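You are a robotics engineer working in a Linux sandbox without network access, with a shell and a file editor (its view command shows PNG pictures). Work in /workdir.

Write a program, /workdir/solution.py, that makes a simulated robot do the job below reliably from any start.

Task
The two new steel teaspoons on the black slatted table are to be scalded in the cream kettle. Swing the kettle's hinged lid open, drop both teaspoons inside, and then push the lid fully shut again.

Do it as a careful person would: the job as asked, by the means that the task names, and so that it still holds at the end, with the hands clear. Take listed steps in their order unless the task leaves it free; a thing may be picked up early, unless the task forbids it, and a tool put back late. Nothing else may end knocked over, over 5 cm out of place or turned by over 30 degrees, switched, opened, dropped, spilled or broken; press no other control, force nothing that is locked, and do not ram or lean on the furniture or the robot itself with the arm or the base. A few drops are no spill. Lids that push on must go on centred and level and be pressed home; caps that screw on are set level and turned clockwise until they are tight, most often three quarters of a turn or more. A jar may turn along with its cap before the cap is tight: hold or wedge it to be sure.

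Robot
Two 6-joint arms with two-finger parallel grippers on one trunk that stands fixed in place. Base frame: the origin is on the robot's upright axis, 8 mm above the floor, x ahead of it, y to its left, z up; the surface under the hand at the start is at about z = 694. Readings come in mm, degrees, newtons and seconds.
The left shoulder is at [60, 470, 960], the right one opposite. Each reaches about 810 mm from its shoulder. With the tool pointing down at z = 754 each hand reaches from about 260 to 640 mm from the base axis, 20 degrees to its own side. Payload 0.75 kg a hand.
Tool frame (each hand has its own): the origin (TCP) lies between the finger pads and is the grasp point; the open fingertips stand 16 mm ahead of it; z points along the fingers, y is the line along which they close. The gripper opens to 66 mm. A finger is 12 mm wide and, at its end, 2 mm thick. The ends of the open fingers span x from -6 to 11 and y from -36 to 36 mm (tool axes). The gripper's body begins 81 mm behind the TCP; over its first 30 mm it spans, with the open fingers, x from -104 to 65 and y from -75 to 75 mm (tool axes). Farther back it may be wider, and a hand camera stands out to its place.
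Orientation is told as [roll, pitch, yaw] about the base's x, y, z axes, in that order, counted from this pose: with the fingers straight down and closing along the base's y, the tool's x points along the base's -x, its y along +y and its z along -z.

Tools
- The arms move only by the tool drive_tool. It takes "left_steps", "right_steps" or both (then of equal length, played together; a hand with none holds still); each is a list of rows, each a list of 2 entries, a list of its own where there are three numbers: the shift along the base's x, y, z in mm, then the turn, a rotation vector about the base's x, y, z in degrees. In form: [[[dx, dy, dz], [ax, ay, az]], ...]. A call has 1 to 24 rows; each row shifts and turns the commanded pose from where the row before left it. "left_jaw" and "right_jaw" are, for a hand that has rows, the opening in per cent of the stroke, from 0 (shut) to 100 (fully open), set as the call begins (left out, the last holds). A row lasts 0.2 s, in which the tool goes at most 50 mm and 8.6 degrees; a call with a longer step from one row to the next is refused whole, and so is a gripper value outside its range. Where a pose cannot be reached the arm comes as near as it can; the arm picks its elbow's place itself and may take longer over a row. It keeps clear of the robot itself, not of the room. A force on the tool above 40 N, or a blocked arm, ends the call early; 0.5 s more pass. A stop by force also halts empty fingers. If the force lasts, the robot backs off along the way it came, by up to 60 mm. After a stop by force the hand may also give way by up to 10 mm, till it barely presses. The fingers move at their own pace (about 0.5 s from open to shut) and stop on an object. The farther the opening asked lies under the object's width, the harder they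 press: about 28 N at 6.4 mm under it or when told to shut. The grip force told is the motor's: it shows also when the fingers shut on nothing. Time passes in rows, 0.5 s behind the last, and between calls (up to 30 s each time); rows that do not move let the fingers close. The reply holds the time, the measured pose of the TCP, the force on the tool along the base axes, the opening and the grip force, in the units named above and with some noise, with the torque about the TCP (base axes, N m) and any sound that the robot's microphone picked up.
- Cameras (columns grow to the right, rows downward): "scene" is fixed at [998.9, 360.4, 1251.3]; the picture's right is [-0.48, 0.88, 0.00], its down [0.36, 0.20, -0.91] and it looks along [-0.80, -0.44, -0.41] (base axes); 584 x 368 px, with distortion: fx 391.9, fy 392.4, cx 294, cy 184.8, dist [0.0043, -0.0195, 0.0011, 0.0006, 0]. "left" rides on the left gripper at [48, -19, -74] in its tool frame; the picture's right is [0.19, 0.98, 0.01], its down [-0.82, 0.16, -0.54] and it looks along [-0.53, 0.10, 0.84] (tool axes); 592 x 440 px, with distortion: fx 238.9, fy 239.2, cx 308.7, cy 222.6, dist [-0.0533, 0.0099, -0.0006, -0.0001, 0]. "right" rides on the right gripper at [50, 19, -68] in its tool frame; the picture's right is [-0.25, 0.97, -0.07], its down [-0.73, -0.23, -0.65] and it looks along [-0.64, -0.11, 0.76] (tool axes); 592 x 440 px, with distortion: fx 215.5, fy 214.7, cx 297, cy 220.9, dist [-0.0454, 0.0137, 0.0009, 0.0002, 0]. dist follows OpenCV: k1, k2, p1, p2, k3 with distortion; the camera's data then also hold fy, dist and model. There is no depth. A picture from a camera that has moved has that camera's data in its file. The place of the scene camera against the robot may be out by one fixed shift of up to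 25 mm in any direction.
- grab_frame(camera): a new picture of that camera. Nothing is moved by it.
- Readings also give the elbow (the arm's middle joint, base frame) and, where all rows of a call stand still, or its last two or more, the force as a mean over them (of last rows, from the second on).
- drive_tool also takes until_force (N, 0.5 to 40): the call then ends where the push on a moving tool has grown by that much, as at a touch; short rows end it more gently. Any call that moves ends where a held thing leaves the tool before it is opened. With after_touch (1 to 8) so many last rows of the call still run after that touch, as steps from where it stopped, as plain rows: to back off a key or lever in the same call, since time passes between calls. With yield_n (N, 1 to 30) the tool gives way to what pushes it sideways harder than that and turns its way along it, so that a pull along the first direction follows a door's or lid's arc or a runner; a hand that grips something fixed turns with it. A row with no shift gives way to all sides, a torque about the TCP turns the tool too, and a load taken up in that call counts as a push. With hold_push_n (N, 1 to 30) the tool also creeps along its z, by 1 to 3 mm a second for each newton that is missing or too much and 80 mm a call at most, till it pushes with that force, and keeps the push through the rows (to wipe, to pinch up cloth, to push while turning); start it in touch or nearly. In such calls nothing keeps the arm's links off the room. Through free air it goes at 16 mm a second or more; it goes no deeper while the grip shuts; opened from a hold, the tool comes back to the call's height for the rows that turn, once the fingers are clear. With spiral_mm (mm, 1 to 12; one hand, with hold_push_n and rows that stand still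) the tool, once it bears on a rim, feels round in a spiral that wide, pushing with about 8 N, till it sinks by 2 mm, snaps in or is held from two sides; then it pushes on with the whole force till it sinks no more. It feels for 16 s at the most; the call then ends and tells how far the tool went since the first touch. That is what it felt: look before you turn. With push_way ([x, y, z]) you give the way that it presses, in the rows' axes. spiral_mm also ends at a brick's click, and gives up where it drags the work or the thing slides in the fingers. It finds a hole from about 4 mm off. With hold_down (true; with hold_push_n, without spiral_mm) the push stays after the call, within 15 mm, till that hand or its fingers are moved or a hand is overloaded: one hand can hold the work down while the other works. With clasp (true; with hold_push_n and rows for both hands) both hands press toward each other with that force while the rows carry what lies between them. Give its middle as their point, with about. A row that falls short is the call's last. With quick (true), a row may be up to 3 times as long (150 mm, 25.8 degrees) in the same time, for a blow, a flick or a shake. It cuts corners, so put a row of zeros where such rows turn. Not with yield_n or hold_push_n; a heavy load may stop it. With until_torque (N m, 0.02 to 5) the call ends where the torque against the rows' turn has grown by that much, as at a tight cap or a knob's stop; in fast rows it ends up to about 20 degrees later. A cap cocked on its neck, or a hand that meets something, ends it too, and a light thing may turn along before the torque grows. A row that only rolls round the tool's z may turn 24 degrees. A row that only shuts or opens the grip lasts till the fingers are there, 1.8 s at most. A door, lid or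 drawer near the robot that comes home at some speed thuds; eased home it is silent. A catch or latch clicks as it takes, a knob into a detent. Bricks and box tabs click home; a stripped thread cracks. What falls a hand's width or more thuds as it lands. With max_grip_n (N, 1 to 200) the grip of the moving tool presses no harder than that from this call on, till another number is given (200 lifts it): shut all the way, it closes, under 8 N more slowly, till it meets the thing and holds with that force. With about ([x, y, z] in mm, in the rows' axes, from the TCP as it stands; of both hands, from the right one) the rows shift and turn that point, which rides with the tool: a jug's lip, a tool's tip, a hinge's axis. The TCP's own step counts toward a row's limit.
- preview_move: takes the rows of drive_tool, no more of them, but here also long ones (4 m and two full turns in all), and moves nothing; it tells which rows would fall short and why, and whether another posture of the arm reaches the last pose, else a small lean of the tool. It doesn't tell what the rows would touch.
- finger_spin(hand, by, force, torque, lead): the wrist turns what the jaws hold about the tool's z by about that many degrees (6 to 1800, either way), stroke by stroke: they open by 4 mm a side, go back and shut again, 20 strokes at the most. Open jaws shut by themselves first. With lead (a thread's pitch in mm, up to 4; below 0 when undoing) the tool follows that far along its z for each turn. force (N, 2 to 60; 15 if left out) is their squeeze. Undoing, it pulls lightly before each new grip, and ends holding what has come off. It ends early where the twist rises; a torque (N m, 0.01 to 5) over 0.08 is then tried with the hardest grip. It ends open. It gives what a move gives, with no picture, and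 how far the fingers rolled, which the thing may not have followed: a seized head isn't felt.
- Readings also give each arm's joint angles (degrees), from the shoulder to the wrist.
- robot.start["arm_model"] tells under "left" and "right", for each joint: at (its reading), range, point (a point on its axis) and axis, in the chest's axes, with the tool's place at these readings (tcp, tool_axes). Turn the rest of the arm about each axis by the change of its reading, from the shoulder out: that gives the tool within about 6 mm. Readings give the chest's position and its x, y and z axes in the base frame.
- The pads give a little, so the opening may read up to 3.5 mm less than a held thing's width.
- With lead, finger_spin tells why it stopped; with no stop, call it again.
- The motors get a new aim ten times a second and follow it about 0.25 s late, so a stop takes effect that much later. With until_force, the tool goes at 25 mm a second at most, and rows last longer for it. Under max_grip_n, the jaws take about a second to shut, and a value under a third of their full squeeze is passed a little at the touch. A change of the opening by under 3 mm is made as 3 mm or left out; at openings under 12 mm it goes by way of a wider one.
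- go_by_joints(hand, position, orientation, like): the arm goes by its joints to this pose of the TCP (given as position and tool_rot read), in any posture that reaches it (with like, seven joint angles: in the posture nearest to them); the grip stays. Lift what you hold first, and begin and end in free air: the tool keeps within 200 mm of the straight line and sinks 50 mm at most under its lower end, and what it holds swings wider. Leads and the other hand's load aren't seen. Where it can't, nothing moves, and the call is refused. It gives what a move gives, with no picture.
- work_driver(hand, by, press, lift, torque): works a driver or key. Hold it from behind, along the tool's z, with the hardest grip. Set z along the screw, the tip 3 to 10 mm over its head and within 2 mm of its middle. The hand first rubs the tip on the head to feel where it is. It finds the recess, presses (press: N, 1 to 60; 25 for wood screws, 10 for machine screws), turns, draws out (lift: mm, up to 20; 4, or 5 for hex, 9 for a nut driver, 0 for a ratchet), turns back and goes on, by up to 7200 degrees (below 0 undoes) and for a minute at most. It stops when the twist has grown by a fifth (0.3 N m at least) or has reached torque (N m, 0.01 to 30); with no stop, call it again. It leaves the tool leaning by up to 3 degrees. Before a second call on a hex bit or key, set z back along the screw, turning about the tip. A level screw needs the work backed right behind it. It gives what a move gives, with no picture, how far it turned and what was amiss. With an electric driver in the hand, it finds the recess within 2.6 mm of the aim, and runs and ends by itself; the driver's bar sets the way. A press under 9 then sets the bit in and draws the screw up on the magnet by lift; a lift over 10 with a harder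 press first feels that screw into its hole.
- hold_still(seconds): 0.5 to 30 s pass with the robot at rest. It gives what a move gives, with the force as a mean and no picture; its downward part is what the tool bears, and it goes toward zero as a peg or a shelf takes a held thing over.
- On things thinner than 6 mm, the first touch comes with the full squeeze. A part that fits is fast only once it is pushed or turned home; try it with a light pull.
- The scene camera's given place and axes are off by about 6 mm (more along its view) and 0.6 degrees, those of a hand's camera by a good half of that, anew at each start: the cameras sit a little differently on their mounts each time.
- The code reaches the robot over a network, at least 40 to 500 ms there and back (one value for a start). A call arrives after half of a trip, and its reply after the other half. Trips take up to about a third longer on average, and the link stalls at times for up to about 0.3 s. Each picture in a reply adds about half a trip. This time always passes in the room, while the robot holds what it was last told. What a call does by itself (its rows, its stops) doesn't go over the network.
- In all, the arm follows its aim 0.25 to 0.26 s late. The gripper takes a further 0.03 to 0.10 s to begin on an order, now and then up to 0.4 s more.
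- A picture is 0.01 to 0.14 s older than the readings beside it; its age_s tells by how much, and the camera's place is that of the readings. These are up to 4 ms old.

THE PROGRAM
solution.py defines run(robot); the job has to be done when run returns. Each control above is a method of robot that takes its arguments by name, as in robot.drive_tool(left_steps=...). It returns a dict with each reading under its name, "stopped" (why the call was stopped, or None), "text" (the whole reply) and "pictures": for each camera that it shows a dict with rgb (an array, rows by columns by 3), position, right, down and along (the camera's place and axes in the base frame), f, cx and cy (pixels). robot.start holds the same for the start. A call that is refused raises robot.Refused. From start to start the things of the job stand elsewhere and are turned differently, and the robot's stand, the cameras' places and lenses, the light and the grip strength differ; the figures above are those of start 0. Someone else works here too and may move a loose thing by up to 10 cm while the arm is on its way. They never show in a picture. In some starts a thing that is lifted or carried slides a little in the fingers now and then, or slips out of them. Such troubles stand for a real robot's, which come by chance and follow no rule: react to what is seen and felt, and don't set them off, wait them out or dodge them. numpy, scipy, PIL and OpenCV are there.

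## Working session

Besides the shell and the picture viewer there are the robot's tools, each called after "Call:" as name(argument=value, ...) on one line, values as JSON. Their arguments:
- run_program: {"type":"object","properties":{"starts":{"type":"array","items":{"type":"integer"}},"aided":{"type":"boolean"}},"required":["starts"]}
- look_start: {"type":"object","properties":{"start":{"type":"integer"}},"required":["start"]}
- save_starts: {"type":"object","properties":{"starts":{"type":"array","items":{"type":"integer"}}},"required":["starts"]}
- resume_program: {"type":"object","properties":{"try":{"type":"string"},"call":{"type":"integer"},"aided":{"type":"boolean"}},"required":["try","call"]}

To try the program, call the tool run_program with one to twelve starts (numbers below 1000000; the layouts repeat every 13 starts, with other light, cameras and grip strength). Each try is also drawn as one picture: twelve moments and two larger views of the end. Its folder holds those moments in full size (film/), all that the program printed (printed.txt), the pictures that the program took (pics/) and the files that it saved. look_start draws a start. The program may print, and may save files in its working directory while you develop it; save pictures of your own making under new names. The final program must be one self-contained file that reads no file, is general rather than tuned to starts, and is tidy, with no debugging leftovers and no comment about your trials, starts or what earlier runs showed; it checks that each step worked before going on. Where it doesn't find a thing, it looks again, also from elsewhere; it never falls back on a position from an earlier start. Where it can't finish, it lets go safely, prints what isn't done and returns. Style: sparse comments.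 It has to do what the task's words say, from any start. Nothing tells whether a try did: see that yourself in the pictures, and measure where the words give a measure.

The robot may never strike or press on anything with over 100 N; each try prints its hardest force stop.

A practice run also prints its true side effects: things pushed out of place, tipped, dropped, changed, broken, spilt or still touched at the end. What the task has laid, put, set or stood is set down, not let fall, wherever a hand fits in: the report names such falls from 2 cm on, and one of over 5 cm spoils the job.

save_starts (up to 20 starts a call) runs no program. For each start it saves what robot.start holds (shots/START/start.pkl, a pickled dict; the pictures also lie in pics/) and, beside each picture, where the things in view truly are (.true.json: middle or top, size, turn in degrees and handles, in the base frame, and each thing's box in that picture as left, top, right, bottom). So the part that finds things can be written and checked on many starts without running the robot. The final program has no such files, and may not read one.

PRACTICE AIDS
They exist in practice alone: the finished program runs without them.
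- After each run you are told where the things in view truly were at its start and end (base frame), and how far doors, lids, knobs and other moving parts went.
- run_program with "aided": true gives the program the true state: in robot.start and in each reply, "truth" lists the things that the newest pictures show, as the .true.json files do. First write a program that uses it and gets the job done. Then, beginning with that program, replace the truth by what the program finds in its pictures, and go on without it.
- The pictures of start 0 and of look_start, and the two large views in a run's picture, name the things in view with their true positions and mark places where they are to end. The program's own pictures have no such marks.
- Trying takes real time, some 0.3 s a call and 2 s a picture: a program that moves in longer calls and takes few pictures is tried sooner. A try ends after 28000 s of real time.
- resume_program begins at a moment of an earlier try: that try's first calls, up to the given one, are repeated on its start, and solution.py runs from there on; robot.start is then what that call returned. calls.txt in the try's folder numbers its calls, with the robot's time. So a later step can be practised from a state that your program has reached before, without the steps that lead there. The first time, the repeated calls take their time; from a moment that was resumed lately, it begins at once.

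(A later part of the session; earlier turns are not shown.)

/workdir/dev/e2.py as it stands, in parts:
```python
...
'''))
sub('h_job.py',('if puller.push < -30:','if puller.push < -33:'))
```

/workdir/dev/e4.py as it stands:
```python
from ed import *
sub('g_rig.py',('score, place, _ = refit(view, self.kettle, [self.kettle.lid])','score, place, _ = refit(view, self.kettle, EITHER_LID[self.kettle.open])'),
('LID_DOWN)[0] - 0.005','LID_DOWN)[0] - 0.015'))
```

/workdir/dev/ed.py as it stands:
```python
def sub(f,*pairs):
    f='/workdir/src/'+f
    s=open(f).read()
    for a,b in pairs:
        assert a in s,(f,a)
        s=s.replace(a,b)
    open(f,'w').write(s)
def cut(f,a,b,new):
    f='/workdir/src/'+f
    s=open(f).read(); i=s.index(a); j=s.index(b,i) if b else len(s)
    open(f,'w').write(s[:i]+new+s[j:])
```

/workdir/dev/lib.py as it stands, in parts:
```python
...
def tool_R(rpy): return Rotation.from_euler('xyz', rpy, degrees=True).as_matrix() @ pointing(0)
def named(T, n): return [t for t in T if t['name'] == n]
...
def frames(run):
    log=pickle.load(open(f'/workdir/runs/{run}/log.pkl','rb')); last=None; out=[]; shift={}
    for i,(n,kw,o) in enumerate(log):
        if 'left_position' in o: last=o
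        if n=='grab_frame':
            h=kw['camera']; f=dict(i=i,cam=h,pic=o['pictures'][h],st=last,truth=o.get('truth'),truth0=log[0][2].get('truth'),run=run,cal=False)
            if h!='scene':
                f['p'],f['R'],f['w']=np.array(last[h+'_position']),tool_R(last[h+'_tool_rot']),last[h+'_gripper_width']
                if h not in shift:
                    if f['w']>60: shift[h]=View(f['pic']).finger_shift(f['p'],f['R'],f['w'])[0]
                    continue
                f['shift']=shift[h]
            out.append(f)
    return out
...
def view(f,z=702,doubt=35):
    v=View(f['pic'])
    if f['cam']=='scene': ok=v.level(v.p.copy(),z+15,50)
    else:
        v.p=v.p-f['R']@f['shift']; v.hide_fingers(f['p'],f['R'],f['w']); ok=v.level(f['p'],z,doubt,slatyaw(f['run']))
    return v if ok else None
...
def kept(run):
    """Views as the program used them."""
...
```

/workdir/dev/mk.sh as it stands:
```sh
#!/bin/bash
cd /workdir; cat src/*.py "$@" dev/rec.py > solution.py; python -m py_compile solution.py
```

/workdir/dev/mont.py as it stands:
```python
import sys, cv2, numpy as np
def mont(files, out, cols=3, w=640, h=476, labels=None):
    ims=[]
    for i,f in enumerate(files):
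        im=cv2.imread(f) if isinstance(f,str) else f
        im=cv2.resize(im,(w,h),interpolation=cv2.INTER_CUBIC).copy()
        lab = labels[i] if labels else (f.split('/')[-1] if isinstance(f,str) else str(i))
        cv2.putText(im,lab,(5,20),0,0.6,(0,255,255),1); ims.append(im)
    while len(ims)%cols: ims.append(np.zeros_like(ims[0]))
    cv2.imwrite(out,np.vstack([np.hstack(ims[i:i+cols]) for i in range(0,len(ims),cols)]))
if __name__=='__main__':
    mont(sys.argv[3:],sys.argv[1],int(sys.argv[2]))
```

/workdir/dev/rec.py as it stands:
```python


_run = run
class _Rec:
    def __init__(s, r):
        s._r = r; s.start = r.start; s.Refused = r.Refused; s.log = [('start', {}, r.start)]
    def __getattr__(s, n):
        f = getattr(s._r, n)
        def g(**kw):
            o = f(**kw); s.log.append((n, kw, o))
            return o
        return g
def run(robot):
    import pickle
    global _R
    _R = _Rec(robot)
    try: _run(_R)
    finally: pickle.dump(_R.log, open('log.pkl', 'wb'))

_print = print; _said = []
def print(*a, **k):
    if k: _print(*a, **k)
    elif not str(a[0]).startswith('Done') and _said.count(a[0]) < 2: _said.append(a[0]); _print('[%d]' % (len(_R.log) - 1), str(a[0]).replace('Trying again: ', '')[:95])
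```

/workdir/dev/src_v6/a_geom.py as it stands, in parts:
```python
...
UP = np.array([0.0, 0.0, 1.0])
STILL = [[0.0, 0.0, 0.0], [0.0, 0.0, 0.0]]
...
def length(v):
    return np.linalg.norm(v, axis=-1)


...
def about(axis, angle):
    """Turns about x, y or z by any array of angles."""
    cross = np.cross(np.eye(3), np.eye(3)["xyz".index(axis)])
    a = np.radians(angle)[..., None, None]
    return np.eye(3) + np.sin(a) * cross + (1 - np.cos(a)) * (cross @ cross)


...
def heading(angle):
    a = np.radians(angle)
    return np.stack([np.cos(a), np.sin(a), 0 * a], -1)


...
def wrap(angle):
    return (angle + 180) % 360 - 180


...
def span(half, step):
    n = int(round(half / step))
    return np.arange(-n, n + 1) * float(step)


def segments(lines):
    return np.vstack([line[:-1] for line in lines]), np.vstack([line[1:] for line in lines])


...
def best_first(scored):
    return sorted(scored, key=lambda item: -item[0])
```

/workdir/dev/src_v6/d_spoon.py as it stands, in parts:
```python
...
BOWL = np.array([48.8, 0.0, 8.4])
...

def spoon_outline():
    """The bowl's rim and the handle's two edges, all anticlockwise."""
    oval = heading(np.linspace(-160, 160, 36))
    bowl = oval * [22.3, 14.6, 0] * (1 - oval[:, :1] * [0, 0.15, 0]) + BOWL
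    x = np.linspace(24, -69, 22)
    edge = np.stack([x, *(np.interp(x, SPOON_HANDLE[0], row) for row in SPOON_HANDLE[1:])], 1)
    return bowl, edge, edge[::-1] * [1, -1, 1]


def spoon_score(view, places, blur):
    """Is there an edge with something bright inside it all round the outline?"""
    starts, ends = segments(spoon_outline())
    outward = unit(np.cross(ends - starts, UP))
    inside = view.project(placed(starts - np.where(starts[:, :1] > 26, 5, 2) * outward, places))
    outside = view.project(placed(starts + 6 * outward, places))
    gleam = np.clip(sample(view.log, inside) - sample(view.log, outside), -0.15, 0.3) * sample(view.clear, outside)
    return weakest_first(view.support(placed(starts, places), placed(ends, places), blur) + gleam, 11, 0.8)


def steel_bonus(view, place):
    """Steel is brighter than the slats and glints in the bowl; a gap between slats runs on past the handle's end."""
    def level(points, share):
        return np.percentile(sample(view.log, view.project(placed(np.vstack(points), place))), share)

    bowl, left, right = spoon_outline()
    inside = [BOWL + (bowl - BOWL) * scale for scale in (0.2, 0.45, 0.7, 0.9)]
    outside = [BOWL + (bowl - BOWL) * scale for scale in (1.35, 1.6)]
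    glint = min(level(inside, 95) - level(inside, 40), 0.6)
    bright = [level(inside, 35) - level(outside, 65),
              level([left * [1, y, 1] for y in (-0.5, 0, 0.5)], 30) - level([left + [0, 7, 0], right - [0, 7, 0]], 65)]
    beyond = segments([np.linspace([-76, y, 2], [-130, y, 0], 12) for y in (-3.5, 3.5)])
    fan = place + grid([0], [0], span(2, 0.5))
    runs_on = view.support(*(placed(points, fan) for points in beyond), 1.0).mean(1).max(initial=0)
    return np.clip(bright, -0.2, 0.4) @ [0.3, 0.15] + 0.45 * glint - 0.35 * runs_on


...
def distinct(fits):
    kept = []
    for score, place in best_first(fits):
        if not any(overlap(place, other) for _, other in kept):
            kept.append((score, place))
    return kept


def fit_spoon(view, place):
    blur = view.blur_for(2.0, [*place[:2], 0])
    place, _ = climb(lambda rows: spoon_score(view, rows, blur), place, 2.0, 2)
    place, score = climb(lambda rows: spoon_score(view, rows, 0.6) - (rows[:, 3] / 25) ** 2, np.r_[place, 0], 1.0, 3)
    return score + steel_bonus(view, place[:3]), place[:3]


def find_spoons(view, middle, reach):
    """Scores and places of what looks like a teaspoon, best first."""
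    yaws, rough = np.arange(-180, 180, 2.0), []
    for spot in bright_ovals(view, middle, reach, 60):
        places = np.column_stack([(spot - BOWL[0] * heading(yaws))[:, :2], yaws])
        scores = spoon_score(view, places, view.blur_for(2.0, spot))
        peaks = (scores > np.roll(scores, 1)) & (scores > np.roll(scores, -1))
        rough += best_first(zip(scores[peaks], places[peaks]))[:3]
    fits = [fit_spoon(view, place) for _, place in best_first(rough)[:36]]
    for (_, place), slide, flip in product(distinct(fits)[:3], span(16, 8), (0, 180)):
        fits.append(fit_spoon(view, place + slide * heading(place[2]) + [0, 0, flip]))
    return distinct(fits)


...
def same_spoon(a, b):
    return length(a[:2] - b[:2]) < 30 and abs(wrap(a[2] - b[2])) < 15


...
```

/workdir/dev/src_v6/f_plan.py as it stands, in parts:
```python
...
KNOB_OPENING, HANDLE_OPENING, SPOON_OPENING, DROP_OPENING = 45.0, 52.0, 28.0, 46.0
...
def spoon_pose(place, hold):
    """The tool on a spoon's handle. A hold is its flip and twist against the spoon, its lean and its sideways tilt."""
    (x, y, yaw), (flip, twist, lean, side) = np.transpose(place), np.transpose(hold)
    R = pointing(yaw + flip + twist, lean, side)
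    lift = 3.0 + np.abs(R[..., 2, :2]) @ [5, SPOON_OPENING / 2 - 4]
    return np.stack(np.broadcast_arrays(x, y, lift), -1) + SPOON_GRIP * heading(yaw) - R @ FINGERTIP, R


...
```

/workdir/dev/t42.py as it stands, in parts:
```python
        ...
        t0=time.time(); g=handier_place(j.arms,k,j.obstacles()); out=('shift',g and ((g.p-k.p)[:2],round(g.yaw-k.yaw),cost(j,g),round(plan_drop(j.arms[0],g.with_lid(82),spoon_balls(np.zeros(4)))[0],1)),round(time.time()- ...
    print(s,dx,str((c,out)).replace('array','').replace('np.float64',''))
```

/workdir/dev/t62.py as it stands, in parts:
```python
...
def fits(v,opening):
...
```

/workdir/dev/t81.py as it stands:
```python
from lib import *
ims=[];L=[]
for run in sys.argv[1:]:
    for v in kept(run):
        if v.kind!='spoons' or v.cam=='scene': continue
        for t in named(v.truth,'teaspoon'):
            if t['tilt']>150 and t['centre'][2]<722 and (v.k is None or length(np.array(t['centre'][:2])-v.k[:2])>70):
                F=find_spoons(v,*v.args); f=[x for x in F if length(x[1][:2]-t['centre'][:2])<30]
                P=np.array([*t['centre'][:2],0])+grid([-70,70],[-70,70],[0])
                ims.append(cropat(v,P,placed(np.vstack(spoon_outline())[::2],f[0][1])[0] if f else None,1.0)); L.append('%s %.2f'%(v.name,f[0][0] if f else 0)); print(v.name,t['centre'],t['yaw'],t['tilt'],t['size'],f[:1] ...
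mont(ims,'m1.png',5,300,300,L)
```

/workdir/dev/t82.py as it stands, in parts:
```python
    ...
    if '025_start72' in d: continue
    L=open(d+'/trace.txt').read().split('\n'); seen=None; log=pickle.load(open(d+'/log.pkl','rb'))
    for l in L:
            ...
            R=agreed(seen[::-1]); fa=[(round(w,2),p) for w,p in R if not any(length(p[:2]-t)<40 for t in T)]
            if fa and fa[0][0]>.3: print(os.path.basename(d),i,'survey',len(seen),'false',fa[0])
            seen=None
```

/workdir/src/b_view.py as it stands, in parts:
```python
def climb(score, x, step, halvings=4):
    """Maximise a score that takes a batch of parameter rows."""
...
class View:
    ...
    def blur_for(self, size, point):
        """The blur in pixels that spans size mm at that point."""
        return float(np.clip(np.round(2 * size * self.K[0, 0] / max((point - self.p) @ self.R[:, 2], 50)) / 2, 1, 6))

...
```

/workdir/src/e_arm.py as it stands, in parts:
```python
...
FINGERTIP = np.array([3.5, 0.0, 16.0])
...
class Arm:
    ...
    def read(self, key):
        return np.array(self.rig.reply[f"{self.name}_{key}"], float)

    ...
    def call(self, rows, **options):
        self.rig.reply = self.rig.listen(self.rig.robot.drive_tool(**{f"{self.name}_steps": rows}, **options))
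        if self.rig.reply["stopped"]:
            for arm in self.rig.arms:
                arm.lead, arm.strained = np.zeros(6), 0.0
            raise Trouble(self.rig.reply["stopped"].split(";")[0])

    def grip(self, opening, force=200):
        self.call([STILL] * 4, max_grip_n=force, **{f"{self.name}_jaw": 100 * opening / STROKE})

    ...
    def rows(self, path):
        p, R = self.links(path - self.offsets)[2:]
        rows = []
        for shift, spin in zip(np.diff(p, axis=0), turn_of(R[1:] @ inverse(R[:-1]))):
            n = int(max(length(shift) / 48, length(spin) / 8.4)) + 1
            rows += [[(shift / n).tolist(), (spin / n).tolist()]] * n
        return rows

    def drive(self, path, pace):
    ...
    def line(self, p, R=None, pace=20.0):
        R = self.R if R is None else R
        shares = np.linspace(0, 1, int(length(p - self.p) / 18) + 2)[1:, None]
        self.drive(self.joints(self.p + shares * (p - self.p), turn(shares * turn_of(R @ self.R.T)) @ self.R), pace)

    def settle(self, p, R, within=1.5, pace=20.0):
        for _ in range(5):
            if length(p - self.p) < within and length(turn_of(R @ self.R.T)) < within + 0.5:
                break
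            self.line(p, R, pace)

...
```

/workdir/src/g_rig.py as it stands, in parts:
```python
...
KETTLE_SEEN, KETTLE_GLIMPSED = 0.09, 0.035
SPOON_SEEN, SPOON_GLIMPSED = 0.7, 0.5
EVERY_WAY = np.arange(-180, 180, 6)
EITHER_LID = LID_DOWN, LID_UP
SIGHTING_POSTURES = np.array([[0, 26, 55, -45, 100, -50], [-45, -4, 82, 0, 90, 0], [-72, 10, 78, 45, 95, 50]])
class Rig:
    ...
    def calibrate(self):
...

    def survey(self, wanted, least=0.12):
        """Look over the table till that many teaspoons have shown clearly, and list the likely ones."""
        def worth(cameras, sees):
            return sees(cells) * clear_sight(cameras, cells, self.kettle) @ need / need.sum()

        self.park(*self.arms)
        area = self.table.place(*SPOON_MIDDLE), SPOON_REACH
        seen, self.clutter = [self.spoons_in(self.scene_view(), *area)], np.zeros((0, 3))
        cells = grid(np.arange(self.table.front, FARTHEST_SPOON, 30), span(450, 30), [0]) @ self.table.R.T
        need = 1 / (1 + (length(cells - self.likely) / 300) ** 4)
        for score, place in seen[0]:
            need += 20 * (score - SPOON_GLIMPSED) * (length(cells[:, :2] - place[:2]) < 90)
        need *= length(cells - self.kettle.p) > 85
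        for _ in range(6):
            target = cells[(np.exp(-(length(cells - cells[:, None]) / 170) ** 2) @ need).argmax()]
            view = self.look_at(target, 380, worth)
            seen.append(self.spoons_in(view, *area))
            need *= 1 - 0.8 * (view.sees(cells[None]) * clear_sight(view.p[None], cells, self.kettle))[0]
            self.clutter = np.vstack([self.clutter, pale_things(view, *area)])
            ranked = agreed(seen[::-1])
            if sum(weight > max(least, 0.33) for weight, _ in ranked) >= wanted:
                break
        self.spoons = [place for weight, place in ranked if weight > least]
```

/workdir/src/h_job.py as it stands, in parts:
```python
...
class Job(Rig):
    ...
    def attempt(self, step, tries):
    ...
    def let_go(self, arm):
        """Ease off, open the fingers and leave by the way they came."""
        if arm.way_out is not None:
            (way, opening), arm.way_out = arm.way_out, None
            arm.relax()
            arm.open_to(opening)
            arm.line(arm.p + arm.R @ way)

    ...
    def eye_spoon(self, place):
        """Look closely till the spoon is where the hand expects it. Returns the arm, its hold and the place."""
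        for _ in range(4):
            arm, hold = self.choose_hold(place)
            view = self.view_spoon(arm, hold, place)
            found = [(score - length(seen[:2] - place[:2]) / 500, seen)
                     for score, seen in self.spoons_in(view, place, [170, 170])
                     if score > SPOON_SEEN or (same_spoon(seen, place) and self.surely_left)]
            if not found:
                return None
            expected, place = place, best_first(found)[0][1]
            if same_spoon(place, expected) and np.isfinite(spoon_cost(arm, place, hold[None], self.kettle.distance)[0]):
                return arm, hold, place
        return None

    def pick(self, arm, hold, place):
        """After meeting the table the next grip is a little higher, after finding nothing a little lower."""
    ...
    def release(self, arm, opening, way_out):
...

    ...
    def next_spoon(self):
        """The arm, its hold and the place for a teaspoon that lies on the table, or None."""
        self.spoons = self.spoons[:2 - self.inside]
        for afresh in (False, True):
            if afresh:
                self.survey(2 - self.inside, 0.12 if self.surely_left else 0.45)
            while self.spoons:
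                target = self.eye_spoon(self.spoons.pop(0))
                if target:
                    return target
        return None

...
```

```bash
cd /workdir/dev && sed -i 's/fa\[0\]\[0\]>.3:/fa[0][0]>.17:/' t82.py && python t82.py '02[1-6]_*' '03[2-6]_*' | grep survey; cp -r ../src src_v7; cat > e6.py <<'E'
from ed import *
sub('d_spoon.py',
('''def spoon_outline():
    """The bowl's rim and the handle's two edges, all anticlockwise."""
''','''def spoon_outline(face_down=False):
    """The bowl's rim and the handle's two edges, all anticlockwise."""
'''),
('''    return bowl, edge, edge[::-1] * [1, -1, 1]
''','''    for line in (bowl, edge) if face_down else ():
        line[:, 2] = 15 - line[:, 2] - 0.07 * line[:, 0]
    return bowl, edge, edge[::-1] * [1, -1, 1]
'''),
('def spoon_score(view, places, blur):','def spoon_score(view, outline, places, blur):'),
('starts, ends = segments(spoon_outline())','starts, ends = segments(outline)'),
('def steel_bonus(view, place):','def steel_bonus(view, outline, place):'),
('''    bowl, left, right = spoon_outline()
    inside = [BOWL + (bowl - BOWL) * scale for scale in (0.2, 0.45, 0.7, 0.9)]
    outside = [BOWL + (bowl - BOWL) * scale for scale in (1.35, 1.6)]
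''','''    bowl, left, right = outline
    inside = [BOWL + (bowl - BOWL) * [scale, scale, 1] for scale in (0.2, 0.45, 0.7, 0.9)]
    outside = [BOWL + (bowl - BOWL) * [scale, scale, 1] for scale in (1.35, 1.6)]
'''),
('scores = spoon_score(view, places, view.blur_for','scores = spoon_score(view, spoon_outline(), places, view.blur_for'),
('''    fits = [fit_spoon(view, place) for _, place in best_first(rough)[:36]]
    for (_, place), slide, flip in product(distinct(fits)[:3], span(16, 8), (0, 180)):
        fits.append(fit_spoon(view, place + slide * heading(place[2]) + [0, 0, flip]))
''','''    fits = [fit_spoon(view, place) for _, place in best_first(rough)[:36]]
    for (_, place), slide, flip, face_down in product(distinct(fits)[:3], span(16, 8), (0, 180), (False, True)):
        fits.append(fit_spoon(view, place + slide * heading(place[2]) + [0, 0, flip], face_down))
'''))
cut('d_spoon.py','def fit_spoon(view, place):','def find_spoons','''def fit_spoon(view, place, face_down=False):
    def sharp_score(rows):
        return spoon_score(view, outline, rows, 0.6) - (rows[:, 3] / 25) ** 2 - 0.05 * face_down

    outline, blur = spoon_outline(face_down), view.blur_for(2.0, [*place[:2], 0])
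    place, _ = climb(lambda rows: spoon_score(view, outline, rows, blur), place, 2.0, 2)
    place, score = climb(sharp_score, np.r_[place, 0], 1.0, 3)
    return score + steel_bonus(view, outline, place[:3]), place[:3]


''')
E
python e6.py && python t81.py 036_start126 036_start128 034_start100 | sed 's/np.float64//; s/\[140.0, 29.0, 14.0\]//'
```

```text
021_start26 169 survey 4 false (0.19, array([ 566. , -199.4, -174.2]))
023_start55 35 survey 2 false (0.18, array([ 608.4, -335.6, -112.8]))
024_start55 35 survey 2 false (0.18, array([ 609.7, -334.6, -113. ]))
024_start55 123 survey 2 false (0.2, array([ 609.3, -335.3, -112.8]))
024_start55 200 survey 7 false (0.25, array([ 559. ,  297.9, -167. ]))
025_start68 43 survey 4 false (0.21, array([ 422.9, -277.5,  -69.8]))
032_start1042 161 survey 2 false (0.2, array([370.2, 182.9, -25. ]))
034_start100 201 survey 3 false (0.19, array([ 394.3,  -43.1, -176.8]))
034_start105 213 survey 7 false (0.19, array([ 545.7, -250.1, -170.5]))
035_start118 284 survey 7 false (0.2, array([ 530.9, -238.5,  -80.5]))
036_start120 362 survey 7 false (0.18, array([331.7, -48.5, -92.2]))
036/126.153 [595.0, -83.0, 706.0] 64.0 176  [((0.6669275156123897), array([585.84, -95.09,  71.25]))]
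036/126.156 [595.0, -83.0, 706.0] 64.0 176  [((0.8981252564749377), array([594.27, -84.8 ,  65.  ]))]
036/126.159 [595.0, -83.0, 706.0] 64.0 176  [((1.0340351360555315), array([592.15, -83.27,  65.  ]))]
036/126.162 [595.0, -83.0, 706.0] 64.0 176  [((0.6560282178161236), array([592.54, -83.52,  64.25]))]
036/128.141 [482.0, 61.0, 703.0] -106.0 176  [((0.898487660678231), array([ 482.2 ,   68.11, -104.5 ]))]
036/128.145 [482.0, 61.0, 703.0] -106.0 176  [((0.9292863268277912), array([ 479.05,   70.23, -105.5 ]))]
036/128.169 [482.0, 61.0, 703.0] -106.0 176  [((1.0029402845282969), array([ 482.16,   59.78, -106.5 ]))]
034/100.199 [316.0, -26.0, 707.0] -37.0 176  []
034/100.201 [316.0, -26.0, 707.0] -37.0 176  [((0.8562519396937733), array([304.81, -21.67, -34.25]))]
034/100.205 [316.0, -26.0, 707.0] -37.0 176  [((0.7861889209503735), array([307.74, -22.67, -39.25]))]
034/100.222 [315.0, -23.0, 707.0] -31.0 176  [((0.9110174298935905), array([302.64, -18.78, -29.5 ]))]
034/100.224 [315.0, -23.0, 707.0] -31.0 176  [((0.8699492976620168), array([304.64, -23.34, -31.75]))]
```

View /workdir/dev/m1.png

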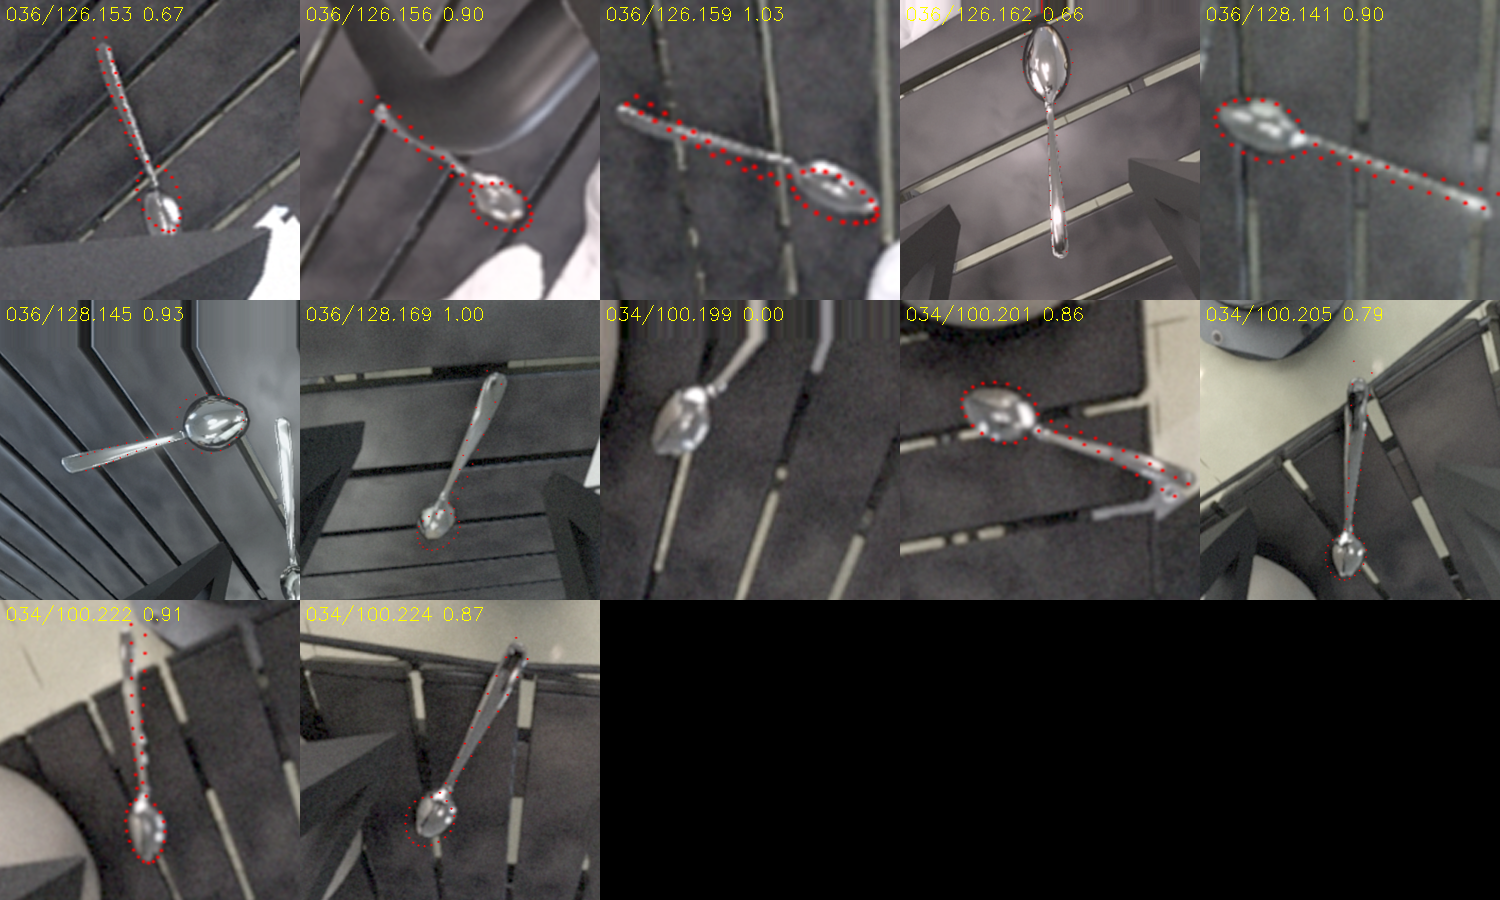

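```bash
cd /workdir/dev && cat > t83.py <<'E'
from lib import *
from multiprocessing import Pool
G=dict(globals()); exec(open('src_v7/d_spoon.py').read(),G)
def work(run):
    out=[]
    for v in kept(run):
        if v.kind!='spoons': continue
        T=[np.array(t['centre'][:2]) for t in named(v.truth,'teaspoon')]
        R=[]
        for f in (G['find_spoons'],find_spoons):
            F=[x for x in f(v,*v.args) if x[1][0]<640]
            R.append(([x for x in F if any(length(x[1][:2]-t)<25 for t in T) and x[0]>.6],max([x[0] for x in F if not any(length(x[1][:2]-t)<60 for t in T)],default=0)))
        sh=[min([length(a[1]-b[1]) for b in R[1][0]],default=99) for a in R[0][0]]
        out.append((v.name,v.cam,list(v.args[1])==[170,170],R[0][1],R[1][1],max(sh,default=0)))
    return out
if __name__=='__main__':
    runs=[os.path.basename(d) for g in sys.argv[1:] for d in sorted(glob.glob('/workdir/runs/'+g))]
    with Pool() as P: R=sum(P.map(work,runs,1),[])
    A=np.array([r[3:] for r in R]); print(len(A)); print(np.percentile(A,[50,90,98,100],axis=0))
    for r in R:
        if (r[4]>.55 and r[4]-r[3]>.03) or r[5]>3: print(r[:3],np.round(r[3:],2))
E
OMP_NUM_THREADS=1 OPENBLAS_NUM_THREADS=1 timeout 575 python t83.py '036_*' '035_start118' '034_start10[35]'
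```

```text
168
[[ 0.52  0.52  0.  ]
 [ 0.62  0.62  0.  ]
 [ 0.66  0.66  6.77]
 [ 0.7   0.7  17.87]]
('036/120.135', 'left', True) [0.38 0.38 6.58]
('036/124.38', 'scene', False) [0.46 0.46 5.3 ]
('036/126.156', 'right', False) [0.58 0.58 9.3 ]
('036/126.159', 'left', False) [ 0.53  0.53 17.87]
('036/126.162', 'right', True) [0.35 0.35 5.26]
('036/128.40', 'left', False) [0.55 0.58 0.  ]
('036/128.138', 'scene', False) [0.39 0.39 6.87]
('036/128.141', 'left', False) [0.56 0.56 3.63]
('036/128.169', 'left', True) [ 0.27  0.27 13.03]
```

```bash
cd /workdir/dev && cat > e7.py <<'E'
from ed import *
sub('h_job.py',('if score > SPOON_SEEN or (same_spoon(seen, place) and self.surely_left)]','if score > SPOON_SEEN or same_spoon(seen, place)]'),
('self.spoons = self.spoons[:2 - self.inside]','self.spoons = self.spoons[:2 - self.inside - self.maybe_inside]'),
('0.12 if self.surely_left else 0.45','SPOON_LIKELY if self.surely_left else SPOON_SURE'))
sub('g_rig.py',('SPOON_SEEN, SPOON_GLIMPSED = 0.7, 0.5\n','SPOON_SEEN, SPOON_GLIMPSED = 0.7, 0.5\nSPOON_SURE, SPOON_LIKELY = 0.33, 0.12\n'),
('least=0.12','least=SPOON_LIKELY'),('weight > max(least, 0.33)','weight > SPOON_SURE'))
E
python e7.py; ./mk.sh dev/dbg.py; python style.py; cat > t84.py <<'E'
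from lib import *
rows=pickle.load(open('t80.pkl','rb')); last=None; A=[]
slippy={r['run'] for r in rows if r['end']=='slip'}
for r in rows:
    if r['run']!=last: log=pickle.load(open('/workdir/runs/'+r['run'].replace('/','_start')+'/log.pkl','rb')); last=r['run']
    h=r['h']; seq=[]
    for nm,kw,o in log[r['i']:]:
        if h+'_steps' not in kw: continue
        if not .4<o[h+'_gripper_width']<12: break
        P=np.array(o[h+'_position']); S=[t for t in named(o['truth'],'teaspoon') if length(P-t['centre'])<60]
        if S: seq.append([*((np.array(S[0]['centre'])-P)@tool_R(o[h+'_tool_rot'])),o[h+'_gripper_width']])
    seq=np.array(seq)
    if len(seq)>1:
        d=np.diff(seq,axis=0); A.append([r['run'] in slippy,length(d[0,:3]),length(seq[-1,:3]-seq[0,:3])])
        if r['end']=='slip': print(r['run'],np.round(seq,1).tolist())
A=np.array(A)
for s in (0,1): print(s,(A[:,0]==s).sum(),np.percentile(A[A[:,0]==s,1:],[25,50,75,90,97,100],axis=0).T)
E
python t84.py
```

```text
unused ['run']
025/65 [[17.7, 1.2, 11.4, 5.7], [18.2, 1.4, 10.4, 5.7]]
032/1052 [[-9.6, -4.0, 10.3, 5.8], [-10.4, -4.3, 10.5, 5.8]]
033/94 [[-12.6, -0.7, 10.6, 6.0], [-13.1, -2.0, 11.2, 6.0]]
033/97 [[-3.3, 7.7, 14.3, 5.5], [-5.6, 6.3, 14.7, 5.5], [-15.6, -9.2, 8.5, 1.6]]
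034/100 [[20.9, 0.5, 14.4, 5.8], [20.6, 0.6, 13.7, 5.8]]
036/126 [[18.3, 7.4, 14.0, 1.8], [17.6, 7.1, 14.7, 1.8], [24.7, 2.7, 21.2, 1.4]]
0 177 [[ 0.72  1.08  1.42  2.22  2.78  5.47]
 [ 5.7   8.04 12.74 19.54 27.51 30.25]]
1 64 [[ 0.75  0.93  1.25  2.11  3.05  4.44]
 [ 4.59  7.   10.88 16.69 21.86 28.24]]
```

```bash
cd /workdir/dev && cat > t85.py <<'E'
from lib import *
rows=pickle.load(open('t80.pkl','rb'))
z=np.array([r['rel'][2] for r in rows]); s1=np.array([r['end']=='slip' and r['calls']==1 for r in rows]); s2=np.array([r['end']=='slip' and r['calls']>1 for r in rows])
f=np.array([r['w']<3 for r in rows]); fl=np.array([r['w']>3 and min(r['ws'])<3 for r in rows]); t=np.array([r['tilt'] for r in rows]); ff=np.array([r['ff'] for r in rows]); x=np.abs([r['rel'][0] for r in rows]); y=np.abs([r['rel'][1] for r in rows])
for nm,v,b in (('z',z,[-9,8,9.5,11,12.5,30]),('tilt',t,[0,1,3,8,30,181]),('force',ff,np.percentile(ff,[0,25,50,75,100])+[0,0,0,0,1]),('x',x,[0,10,15,20,50]),('y',y,[0,1,2,4,50])):
    print(nm,*['[%.0f,%.0f) n%d first %d later %d flip %d fliplater %d |'%(a,c,m.sum(),s1[m].sum(),s2[m].sum(),f[m].sum(),fl[m].sum()) for a,c in zip(b,b[1:]) for m in [(v>=a)&(v<c)]],sep='\n  ')
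for r in rows:
    if r['w']<3 or min(r['ws'])<3:
        L=[l for l in open('/workdir/runs/'+r['run'].replace('/','_start')+'/trace.txt') if '> pick' in l and int(l[1:].split(']')[0])<r['i']][-1]
        print(r['run'],int(r['run'][4:])%13,r['n'],r['tilt'],np.round(r['rel']),r['ws'][:4],' '.join(L.split('pick')[1].split(']')[0].split()))
E
python t85.py
```

```text
z
  [-9,8) n3 first 0 later 0 flip 1 fliplater 1 |
  [8,10) n17 first 2 later 0 flip 0 fliplater 0 |
  [10,11) n54 first 5 later 2 flip 3 fliplater 1 |
  [11,12) n92 first 14 later 1 flip 1 fliplater 2 |
  [12,30) n111 first 14 later 3 flip 14 fliplater 8 |
tilt
  [0,1) n95 first 11 later 1 flip 0 fliplater 0 |
  [1,3) n97 first 13 later 1 flip 0 fliplater 0 |
  [3,8) n20 first 3 later 0 flip 0 fliplater 1 |
  [8,30) n41 first 6 later 3 flip 0 fliplater 9 |
  [30,181) n24 first 2 later 1 flip 19 fliplater 2 |
force
  [0,29) n69 first 10 later 1 flip 3 fliplater 1 |
  [29,33) n61 first 7 later 0 flip 2 fliplater 2 |
  [33,33) n63 first 7 later 1 flip 6 fliplater 4 |
  [33,35) n84 first 11 later 4 flip 8 fliplater 5 |
x
  [0,10) n106 first 11 later 2 flip 4 fliplater 7 |
  [10,15) n91 first 17 later 1 flip 1 fliplater 3 |
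  [15,20) n46 first 4 later 2 flip 4 fliplater 0 |
  [20,50) n33 first 3 later 1 flip 9 fliplater 2 |
y
  [0,1) n60 first 10 later 2 flip 0 fliplater 3 |
  [1,2) n82 first 15 later 1 flip 1 fliplater 4 |
  [2,4) n61 first 5 later 0 flip 1 fliplater 1 |
  [4,50) n74 first 5 later 3 flip 17 fliplater 4 |
021/32 6 2 34 [ 46. -10.  16.] [3.7, 2.0, 2.0, 2.0] left [0. 0. 0. 0.
021/35 9 3 86 [36.  7. 20.] [1.3, 1.3, 1.3, 1.3] right [180. 10. -15. 0.
021/37 11 2 76 [23.  6. 22.] [1.7, 1.7, 1.7, 1.7] left [180. 10. -25. -10.
022/35 9 3 87 [18.  7. 13.] [1.6, 1.6, 1.6, 1.6] right [180. 10. -10. 0.
022/50 11 2 76 [24.  6. 19.] [1.6, 1.6, 1.6, 1.6] left [180. 10. -25. -10.
023/52 0 2 97 [-9. -4. 11.] [1.9, 1.9, 1.9, 1.9] left [ 0. 20. -15. -10.
023/61 9 1 86 [21.  7. 13.] [1.7, 1.7, 1.7, 1.7] right [180. 10. -10. 0.
024/55 3 2 13 [-7. -1. 12.] [5.2, 5.2, 5.1, 1.9] left [0. 0. 0. 0.
025/63 11 1 76 [20.  7. 22.] [2.0, 2.0, 2.0, 2.0] left [180. 10. -25. -10.
025/65 0 2 18 [-8. -0. 14.] [5.3, 5.3, 5.3, 1.9] left [ 0. 0. -5. 0.
025/71 6 1 81 [-5.  5. 10.] [1.7, 1.7, 1.7, 1.7] right [ 0. 10. 10. 5.
026/76 11 2 76 [23.  6. 21.] [1.8, 1.8, 1.8, 1.8] left [180. 10. -25. -10.
026/78 0 3 18 [-12.  -1.  13.] [5.6, 5.6, 5.6, 5.3] left [0. 0. 0. 0.
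026/80 2 1 87 [-16.  14.  11.] [2.0, 2.0, 2.0, 2.0] right [ 0. -10. 10. -5.
026/82 4 2 12 [-8. -5. 10.] [5.5, 5.5, 1.8, 1.8] left [0. 0. 0. 0.
032/1038 11 1 76 [21.  7. 21.] [1.7, 1.7, 1.7, 1.7] left [180. 10. -25. -10.
032/16 3 2 35 [54. 16. 15.] [2.9, 1.7, 1.7, 1.7] left [0. 0. 0. 0.
032/84 6 2 71 [-8. -4.  7.] [1.7, 2.0, 1.7, 1.7] left [ 0. 10. -30. 15.
033/85 7 3 13 [-11.   3.   7.] [5.3, 5.3, 2.1, 2.1] left [ 0. 0. -25. 0.
033/87 9 3 81 [-10.  -1.  10.] [1.8, 1.8, 1.8, 1.8] right [ 0. -10. 5. -10.
033/89 11 1 77 [21.  7. 22.] [1.6, 1.6, 1.6, 1.6] left [180. 10. -25. -10.
033/91 0 1 28 [-9. -1. 16.] [5.3, 1.8, 1.7, 1.8] left [ 0. -10. 10. 0.
033/97 6 1 12 [-3.  8. 14.] [5.5, 5.5, 1.6] right [ 0. 10. 10. 5.
034/102 11 2 6 [22.  4. 23.] [5.6, 5.6, 1.6, 1.6] left [180. 10. -25. -10.
035/115 11 2 66 [-10.  -5.  14.] [1.9, 1.9, 1.9, 1.9] right [ 0. 30. 15. 20.
036/102 11 2 76 [21.  7. 22.] [1.6, 1.6, 1.6, 1.6] left [180. 10. -25. -10.
036/120 3 2 18 [-14.  -2.  14.] [5.6, 5.5, 5.5, 5.5] left [0. 0. 0. 0.
036/126 9 2 86 [18.  7. 14.] [1.8, 1.8, 1.4] right [180. 10. -10. 0.
036/128 11 1 76 [20.  7. 21.] [1.7] left [180. 10. -25. -10.
036/128 11 2 36 [-8.  0. 14.] [5.0, 1.7, 1.7, 1.7] right [ 0. 10. -10. -10.
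036/130 0 5 17 [-8. -2. 12.] [5.3, 1.8, 1.8, 1.8] left [ 0. 0. -10. 0.
```

```bash
cd /workdir/dev && cat > x1.py <<'E'

def run(robot):
    job = Job(robot)
    job.calibrate(); job.attempt(job.agree_on_kettle, 3); job.survey(2)
    out = open('x1.txt', 'w')
    g0 = Arm.grip
    place = max(job.spoons[:2], key=lambda p: p[1])
    for n in range(12):
        force, side = (200, 12, 6)[n % 3], (15, -15)[n // 3 % 2]
        Arm.grip = lambda a, opening, f=200: g0(a, opening, force if opening == 0 else f)
        try:
            target = job.eye_spoon(place)
            if target is None:
                break
            arm, hold, place = target
            hold = hold * [1, 1, 1, 0] + [0, 0, 0, side]
            ws = []
            def note():
                o = job.reply; P, R = arm.told
                S = sorted((t for t in o['truth'] if t['name'] == 'teaspoon'), key=lambda t: length(P - t['centre']))
                ws.append((arm.opening, round(float(arm.read('finger_force'))), *np.round((S[0]['centre'] - P) @ R).astype(int).tolist()))
            try:
                job.pick(arm, hold, place); note()
                p, R = arm.p, arm.R
                q = arm.q
                arm.drive([q + [0, -3, 0, 0, -55, 0]], 15); note()
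                arm.call([STILL] * 20); note()
                arm.drive([q], 15); note()
                arm.line(p - 72 * UP, R, 12); arm.settle(spoon_pose(place, hold)[0], R, 2, 6)
                job.release(arm, SPOON_OPENING, 70 * UP); job.let_go(arm)
            finally:
                print(force, side, *ws, file=out, flush=True)
        except Trouble as t:
            print('   ', str(t)[:70], file=out, flush=True)
            arm.hold, arm.load = None, ()
            arm.grip(SPOON_OPENING); arm.way_out = None; arm.line(arm.p + 60 * UP)
E
./mk.sh dev/x1.py
```

```text
(no output)
```

Call:
run_program(starts=[132,134,137,138], aided=true)

```text
start 132: the program ran to its end; ended at 123 s after 56 calls; force stops 0; side effects: none; picture: runs/037_start132/film.png
truly, at the start (base frame, mm): kettle lid middle [501.0, -285.0, 903.0], turned to -0.0 degrees (shut 0.0, open 82.0); teaspoon middle [417.0, -25.0, 712.0], turned 49.0 degrees; kettle middle [509.0, -258.0, 802.0], turned 75.0 degrees; teaspoon middle [414.0, 162.0, 712.0], turned -50.0 degrees
truly, at the end (base frame, mm): kettle lid middle [501.0, -285.0, 903.0], turned to -0.0 degrees (shut 0.0, open 82.0); teaspoon middle [417.0, -25.0, 712.0], turned 49.0 degrees; kettle middle [509.0, -258.0, 802.0], turned 75.0 degrees; teaspoon middle [459.0, 238.0, 712.0], turned -31.0 degrees; sauce ladle middle [650.0, 9.0, 711.0], turned 178.0 degrees; sauce ladle sleeve middle [653.0, 9.0, 711.0]; flat brush sleeve middle [725.0, -64.0, 712.0]; paper cup middle [408.0, -734.0, 761.0], turned -71.0 degrees
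truly, parts that move: kettle lid turns from 0 (shut) to 82 (open) degrees: -0 at the start, -0 to -0 on the way, -0 at the end; kettle switch turns from 0 (shut) to 14 (open) degrees: -0 at the start, -0 to -0 on the way, -0 at the end

start 134: the program ran to its end; ended at 457 s after 270 calls; force stops 0; side effects: none; picture: runs/037_start134/film.png
truly, at the start (base frame, mm): kettle lid middle [496.0, -257.0, 909.0], turned to -0.0 degrees (shut 0.0, open 82.0); teaspoon middle [365.0, 91.0, 718.0], turned -18.0 degrees; kettle middle [493.0, -229.0, 808.0], turned 97.0 degrees; teaspoon middle [452.0, 241.0, 718.0], turned 119.0 degrees
truly, at the end (base frame, mm): kettle lid middle [496.0, -257.0, 909.0], turned to -0.0 degrees (shut 0.0, open 82.0); teaspoon middle [365.0, 91.0, 718.0], turned -18.0 degrees; kettle middle [493.0, -229.0, 808.0], turned 97.0 degrees; teaspoon middle [495.0, 239.0, 718.0], turned -50.0 degrees; sauce ladle sleeve middle [620.0, 65.0, 717.0]; skimmer middle [824.0, 262.0, 722.0], turned 12.0 degrees; nylon pot brush middle [781.0, 290.0, 747.0], turned 1.0 degrees; sisal pot brush middle [790.0, 276.0, 727.0], turned 6.0 degrees; flat brush sleeve middle [696.0, -3.0, 718.0]; red-handled pot brush middle [791.0, 343.0, 725.0], turned 18.0 degrees; coir pot brush middle [813.0, 362.0, 755.0], turned 13.0 degrees; laundry brush sleeve middle [793.0, 52.0, 727.0]; laundry brush middle [796.0, 52.0, 747.0], turned 2.0 degrees; wok turner middle [850.0, 218.0, 720.0], turned 7.0 degrees; paper cup middle [391.0, -663.0, 767.0], turned -108.0 degrees; ladle sleeve middle [824.0, 117.0, 719.0]
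truly, parts that move: kettle lid turns from 0 (shut) to 82 (open) degrees: -0 at the start, -0 to -0 on the way, -0 at the end; kettle switch turns from 0 (shut) to 14 (open) degrees: -0 at the start, -0 to -0 on the way, -0 at the end

start 137: the program ran to its end; ended at 543 s after 269 calls; force stops 0; side effects: none; picture: runs/037_start137/film.png
truly, at the start (base frame, mm): kettle lid middle [401.0, -64.0, 892.0], turned to -0.0 degrees (shut 0.0, open 82.0); teaspoon middle [297.0, 100.0, 700.0], turned -11.0 degrees; kettle middle [375.0, -54.0, 791.0], turned 160.0 degrees; teaspoon middle [419.0, 200.0, 700.0], turned -106.0 degrees; kettle switch middle [385.0, 45.0, 715.0], turned to -0.0 degrees (shut 0.0, open 14.0)
truly, at the end (base frame, mm): kettle lid middle [401.0, -64.0, 892.0], turned to -0.0 degrees (shut 0.0, open 82.0); teaspoon middle [297.0, 100.0, 700.0], turned -11.0 degrees; kettle middle [375.0, -55.0, 791.0], turned 160.0 degrees; teaspoon middle [371.0, 95.0, 700.0], turned -38.0 degrees; kettle switch middle [385.0, 44.0, 715.0], turned to 0.0 degrees (shut 0.0, open 14.0); sauce ladle middle [605.0, 121.0, 700.0], turned -178.0 degrees; sauce ladle sleeve middle [607.0, 121.0, 700.0]; flat brush sleeve middle [684.0, 53.0, 701.0]; paper cup middle [379.0, -671.0, 750.0], turned -67.0 degrees; laundry brush sleeve middle [781.0, 109.0, 709.0]
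truly, parts that move: kettle lid turns from 0 (shut) to 82 (open) degrees: -0 at the start, -0 to -0 on the way, -0 at the end; kettle switch turns from 0 (shut) to 14 (open) degrees: -0 at the start, -0 to -0 on the way, 0 at the end

start 138: the program ran to its end; ended at 222 s after 110 calls; force stops 0; side effects: none; picture: runs/037_start138/film.png
truly, at the start (base frame, mm): kettle lid middle [544.0, -94.0, 901.0], turned to -0.0 degrees (shut 0.0, open 82.0); teaspoon middle [391.0, 62.0, 710.0], turned -35.0 degrees; kettle middle [530.0, -118.0, 801.0], turned -118.0 degrees; teaspoon middle [431.0, 274.0, 710.0], turned 73.0 degrees; paper cup middle [490.0, -551.0, 759.0], turned -88.0 degrees
truly, at the end (base frame, mm): kettle lid middle [544.0, -94.0, 901.0], turned to -0.0 degrees (shut 0.0, open 82.0); teaspoon middle [391.0, 62.0, 710.0], turned -35.0 degrees; kettle middle [530.0, -118.0, 801.0], turned -118.0 degrees; teaspoon middle [483.0, 269.0, 715.0], turned -44.0 degrees; sauce ladle middle [606.0, 203.0, 709.0], turned -170.0 degrees; sauce ladle sleeve middle [608.0, 207.0, 711.0]; flat brush sleeve middle [695.0, 149.0, 710.0]; skimmer middle [777.0, 432.0, 714.0], turned 22.0 degrees; laundry brush middle [784.0, 221.0, 739.0], turned 12.0 degrees; laundry brush sleeve middle [782.0, 221.0, 719.0]; nylon pot brush middle [730.0, 453.0, 739.0], turned 10.0 degrees; laundry brush middle [786.0, 222.0, 715.0], turned 9.0 degrees; sisal pot brush middle [741.0, 440.0, 719.0], turned 16.0 degrees; ladle sleeve middle [801.0, 289.0, 712.0]; red-handled pot brush middle [731.0, 507.0, 717.0], turned 28.0 degrees; coir pot brush middle [750.0, 529.0, 747.0], turned 23.0 degrees
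truly, parts that move: kettle lid turns from 0 (shut) to 82 (open) degrees: -0 at the start, -0 to -0 on the way, -0 at the end; kettle switch turns from 0 (shut) to 14 (open) degrees: -0 at the start, -0 to -0 on the way, -0 at the end
```

```bash
cd /workdir/dev && ./mk.sh dev/dbg.py; cat ../runs/037_*/x1.txt | tr -d ','
```

```text
200 15
    the fingers missed the teaspoon
200 15 (5.4 33 -8 1 14) (5.4 33 -8 -1 11) (5.4 32 -9 -1 11) (5.3 33 -8 1 15)
12 15 (5.9 14 -7 1 15) (5.9 15 -7 -1 12) (5.9 14 -7 -1 12) (5.9 14 -7 0 16)
6 15 (6.1 8 -7 1 15) (6.1 8 -6 -1 11) (6.1 8 -6 -2 11) (6.1 8 -6 1 15)
200 -15 (5.4 33 -2 3 15) (5.4 33 -1 1 12) (5.4 32 -1 0 12) (5.4 33 -8 -2 12)
12 -15
    the fingers missed the teaspoon
6 -15
    the fingers missed the teaspoon
200 15
    the fingers missed the teaspoon
12 15
    the fingers missed the teaspoon
6 15
    the fingers missed the teaspoon
200 -15
    the fingers missed the teaspoon
12 -15
    the fingers missed the teaspoon
6 -15
    the fingers missed the teaspoon
200 15 (5.6 33 -5 0 15) (5.6 33 -3 -2 17) (5.6 33 -3 -2 17) (5.7 33 -19 2 13)
12 15
    the fingers missed the teaspoon
6 15
    the fingers missed the teaspoon
200 -15
    the fingers missed the teaspoon
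12 -15
    the fingers missed the teaspoon
6 -15
    the fingers missed the teaspoon
200 15
    the fingers missed the teaspoon
12 15
    the fingers missed the teaspoon
6 15
    the fingers missed the teaspoon
200 -15
    the fingers missed the teaspoon
12 -15
    the fingers missed the teaspoon
6 -15
    the fingers missed the teaspoon
200 15
    stopped in row 3 (left hand): the held thing left the tool
12 15
    stopped in row 6 (left hand): the held thing left the tool
6 15 (6.3 5 -4 2 17) (5.9 5 -12 3 20) (6.3 4 -12 3 20) (6.3 5 -4 2 17)
200 -15 (1.9 22 -11 5 8) (1.9 22 -21 8 10) (1.9 22 -21 8 10) (0.0 21 -6 7 5)
    the teaspoon slipped out of the fingers
```

```bash
cd /workdir/dev && cat > t86.py <<'E'
from lib import *
for run in sys.argv[1:]:
    log=pickle.load(open(f'/workdir/runs/{run}/log.pkl','rb')); print(run); prev=None
    for i,(n,kw,o) in enumerate(log):
        for h in('left','right'):
            if kw.get(h+'_jaw')==0 and o[h+'_position'][2]<800:
                P=np.array(prev[h+'_position']); R=tool_R(prev[h+'_tool_rot']); tip=P+R@FINGERTIP
                a,b=(min(named(x['truth'],'teaspoon'),key=lambda t:length(P-t['centre'])) for x in(prev,o))
                print(i,kw['max_grip_n'],'tip',np.round((tip-a['centre'])@about('z',a['yaw']),1),'dz %.1f'%(o[h+'_position'][2]-P[2]),'F',prev[h+'_wrist_force'][2],'w',o[h+'_gripper_width'],'tilt',a['tilt'],b['tilt'],'moved',np.round((np.array(b['centre'])-a['centre'])@about('z',a['yaw'])),round(wrap(b['yaw']-a['yaw'])))
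        if 'left_position' in o: prev=o
E
python t86.py 037_start132 037_start134 037_start137
```

```text
037_start132
51 200 tip [-10.2 -87.1  -1. ] dz -0.2 F 6.5 w 0.0 tilt 18 18 moved [0. 0. 0.] 0
037_start134
52 200 tip [-12.3   0.1  -1.7] dz -0.1 F 2.5 w 5.4 tilt 0 2 moved [-0. -1.  0.] -3
68 12 tip [-10.2  -0.5  -0.4] dz -0.5 F 6.6 w 5.9 tilt 0 5 moved [-1. -2.  0.] -2
84 6 tip [-8.9  0.  -0.6] dz -0.5 F 6.6 w 6.1 tilt 5 5 moved [-1. -1.  0.] -1
102 200 tip [-5.  -1.  -0.6] dz 0.0 F 6.2 w 5.4 tilt 5 10 moved [-0.  2.  0.] 0
142 12 tip [-10.9   3.8  38.1] dz -0.3 F 4.5 w 0.0 tilt 3 3 moved [0. 0. 0.] 0
160 6 tip [-11.1   7.2  36.9] dz -0.2 F 3.1 w 0.0 tilt 3 3 moved [0. 0. 0.] 0
178 200 tip [-5.5 11.2  7.4] dz 0.0 F 6.6 w 0.0 tilt 3 3 moved [0. 0. 0.] 0
196 12 tip [-8.4 11.9  5.1] dz 0.3 F 6.2 w 0.0 tilt 3 13 moved [-0.  3.  0.] -1
214 6 tip [-10.2  11.4   4.5] dz 0.0 F 5.8 w 0.2 tilt 13 13 moved [0. 6. 0.] -3
232 200 tip [-15.8   4.2  30. ] dz -0.1 F 5.2 w 0.0 tilt 13 13 moved [0. 0. 0.] 0
250 12 tip [-10.9   7.5  28.7] dz 0.2 F 4.6 w 0.0 tilt 13 13 moved [0. 0. 0.] 0
268 6 tip [-10.3   9.1  31.1] dz -0.7 F 4.9 w 0.0 tilt 13 13 moved [0. 0. 0.] 0
037_start137
50 200 tip [-7.8 -1.2 -1.5] dz -0.1 F 7.5 w 5.6 tilt 0 13 moved [ 2. -2.  1.] -1
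87 12 tip [-36.8  -0.9  37. ] dz -0.6 F 4.2 w 0.0 tilt 11 11 moved [0. 0. 0.] 0
105 6 tip [-34.4  -3.5  36.6] dz 0.1 F 5.3 w 0.0 tilt 11 11 moved [0. 0. 0.] 0
123 200 tip [-34.3 -12.2  32. ] dz 0.1 F 5.5 w 0.0 tilt 11 11 moved [0. 0. 0.] 0
141 12 tip [-31.5 -12.4  28.2] dz 0.6 F 6.7 w 0.0 tilt 11 11 moved [0. 0. 0.] 0
159 6 tip [-29.4 -12.7  29.7] dz -0.3 F 7.0 w 0.0 tilt 11 11 moved [0. 0. 0.] 0
177 200 tip [-30.7  -3.6  34. ] dz -0.1 F 5.5 w 0.0 tilt 11 11 moved [0. 0. 0.] 0
195 12 tip [-30.8  -1.3  32.6] dz 0.2 F 4.2 w 0.0 tilt 11 11 moved [0. 0. 0.] 0
213 6 tip [-28.5   1.3  30.7] dz -1.3 F 6.0 w 0.0 tilt 11 11 moved [0. 0. 0.] 0
231 200 tip [-26.8 -10.9  24.6] dz -0.5 F 6.2 w 0.0 tilt 11 11 moved [0. 0. 0.] 0
249 12 tip [-28.3 -12.6  21.5] dz -0.3 F 6.2 w 0.0 tilt 11 11 moved [0. 0. 0.] 0
267 6 tip [-28.8 -11.7  16.8] dz -0.2 F 6.1 w 0.0 tilt 11 11 moved [0. 0. 0.] 0
```

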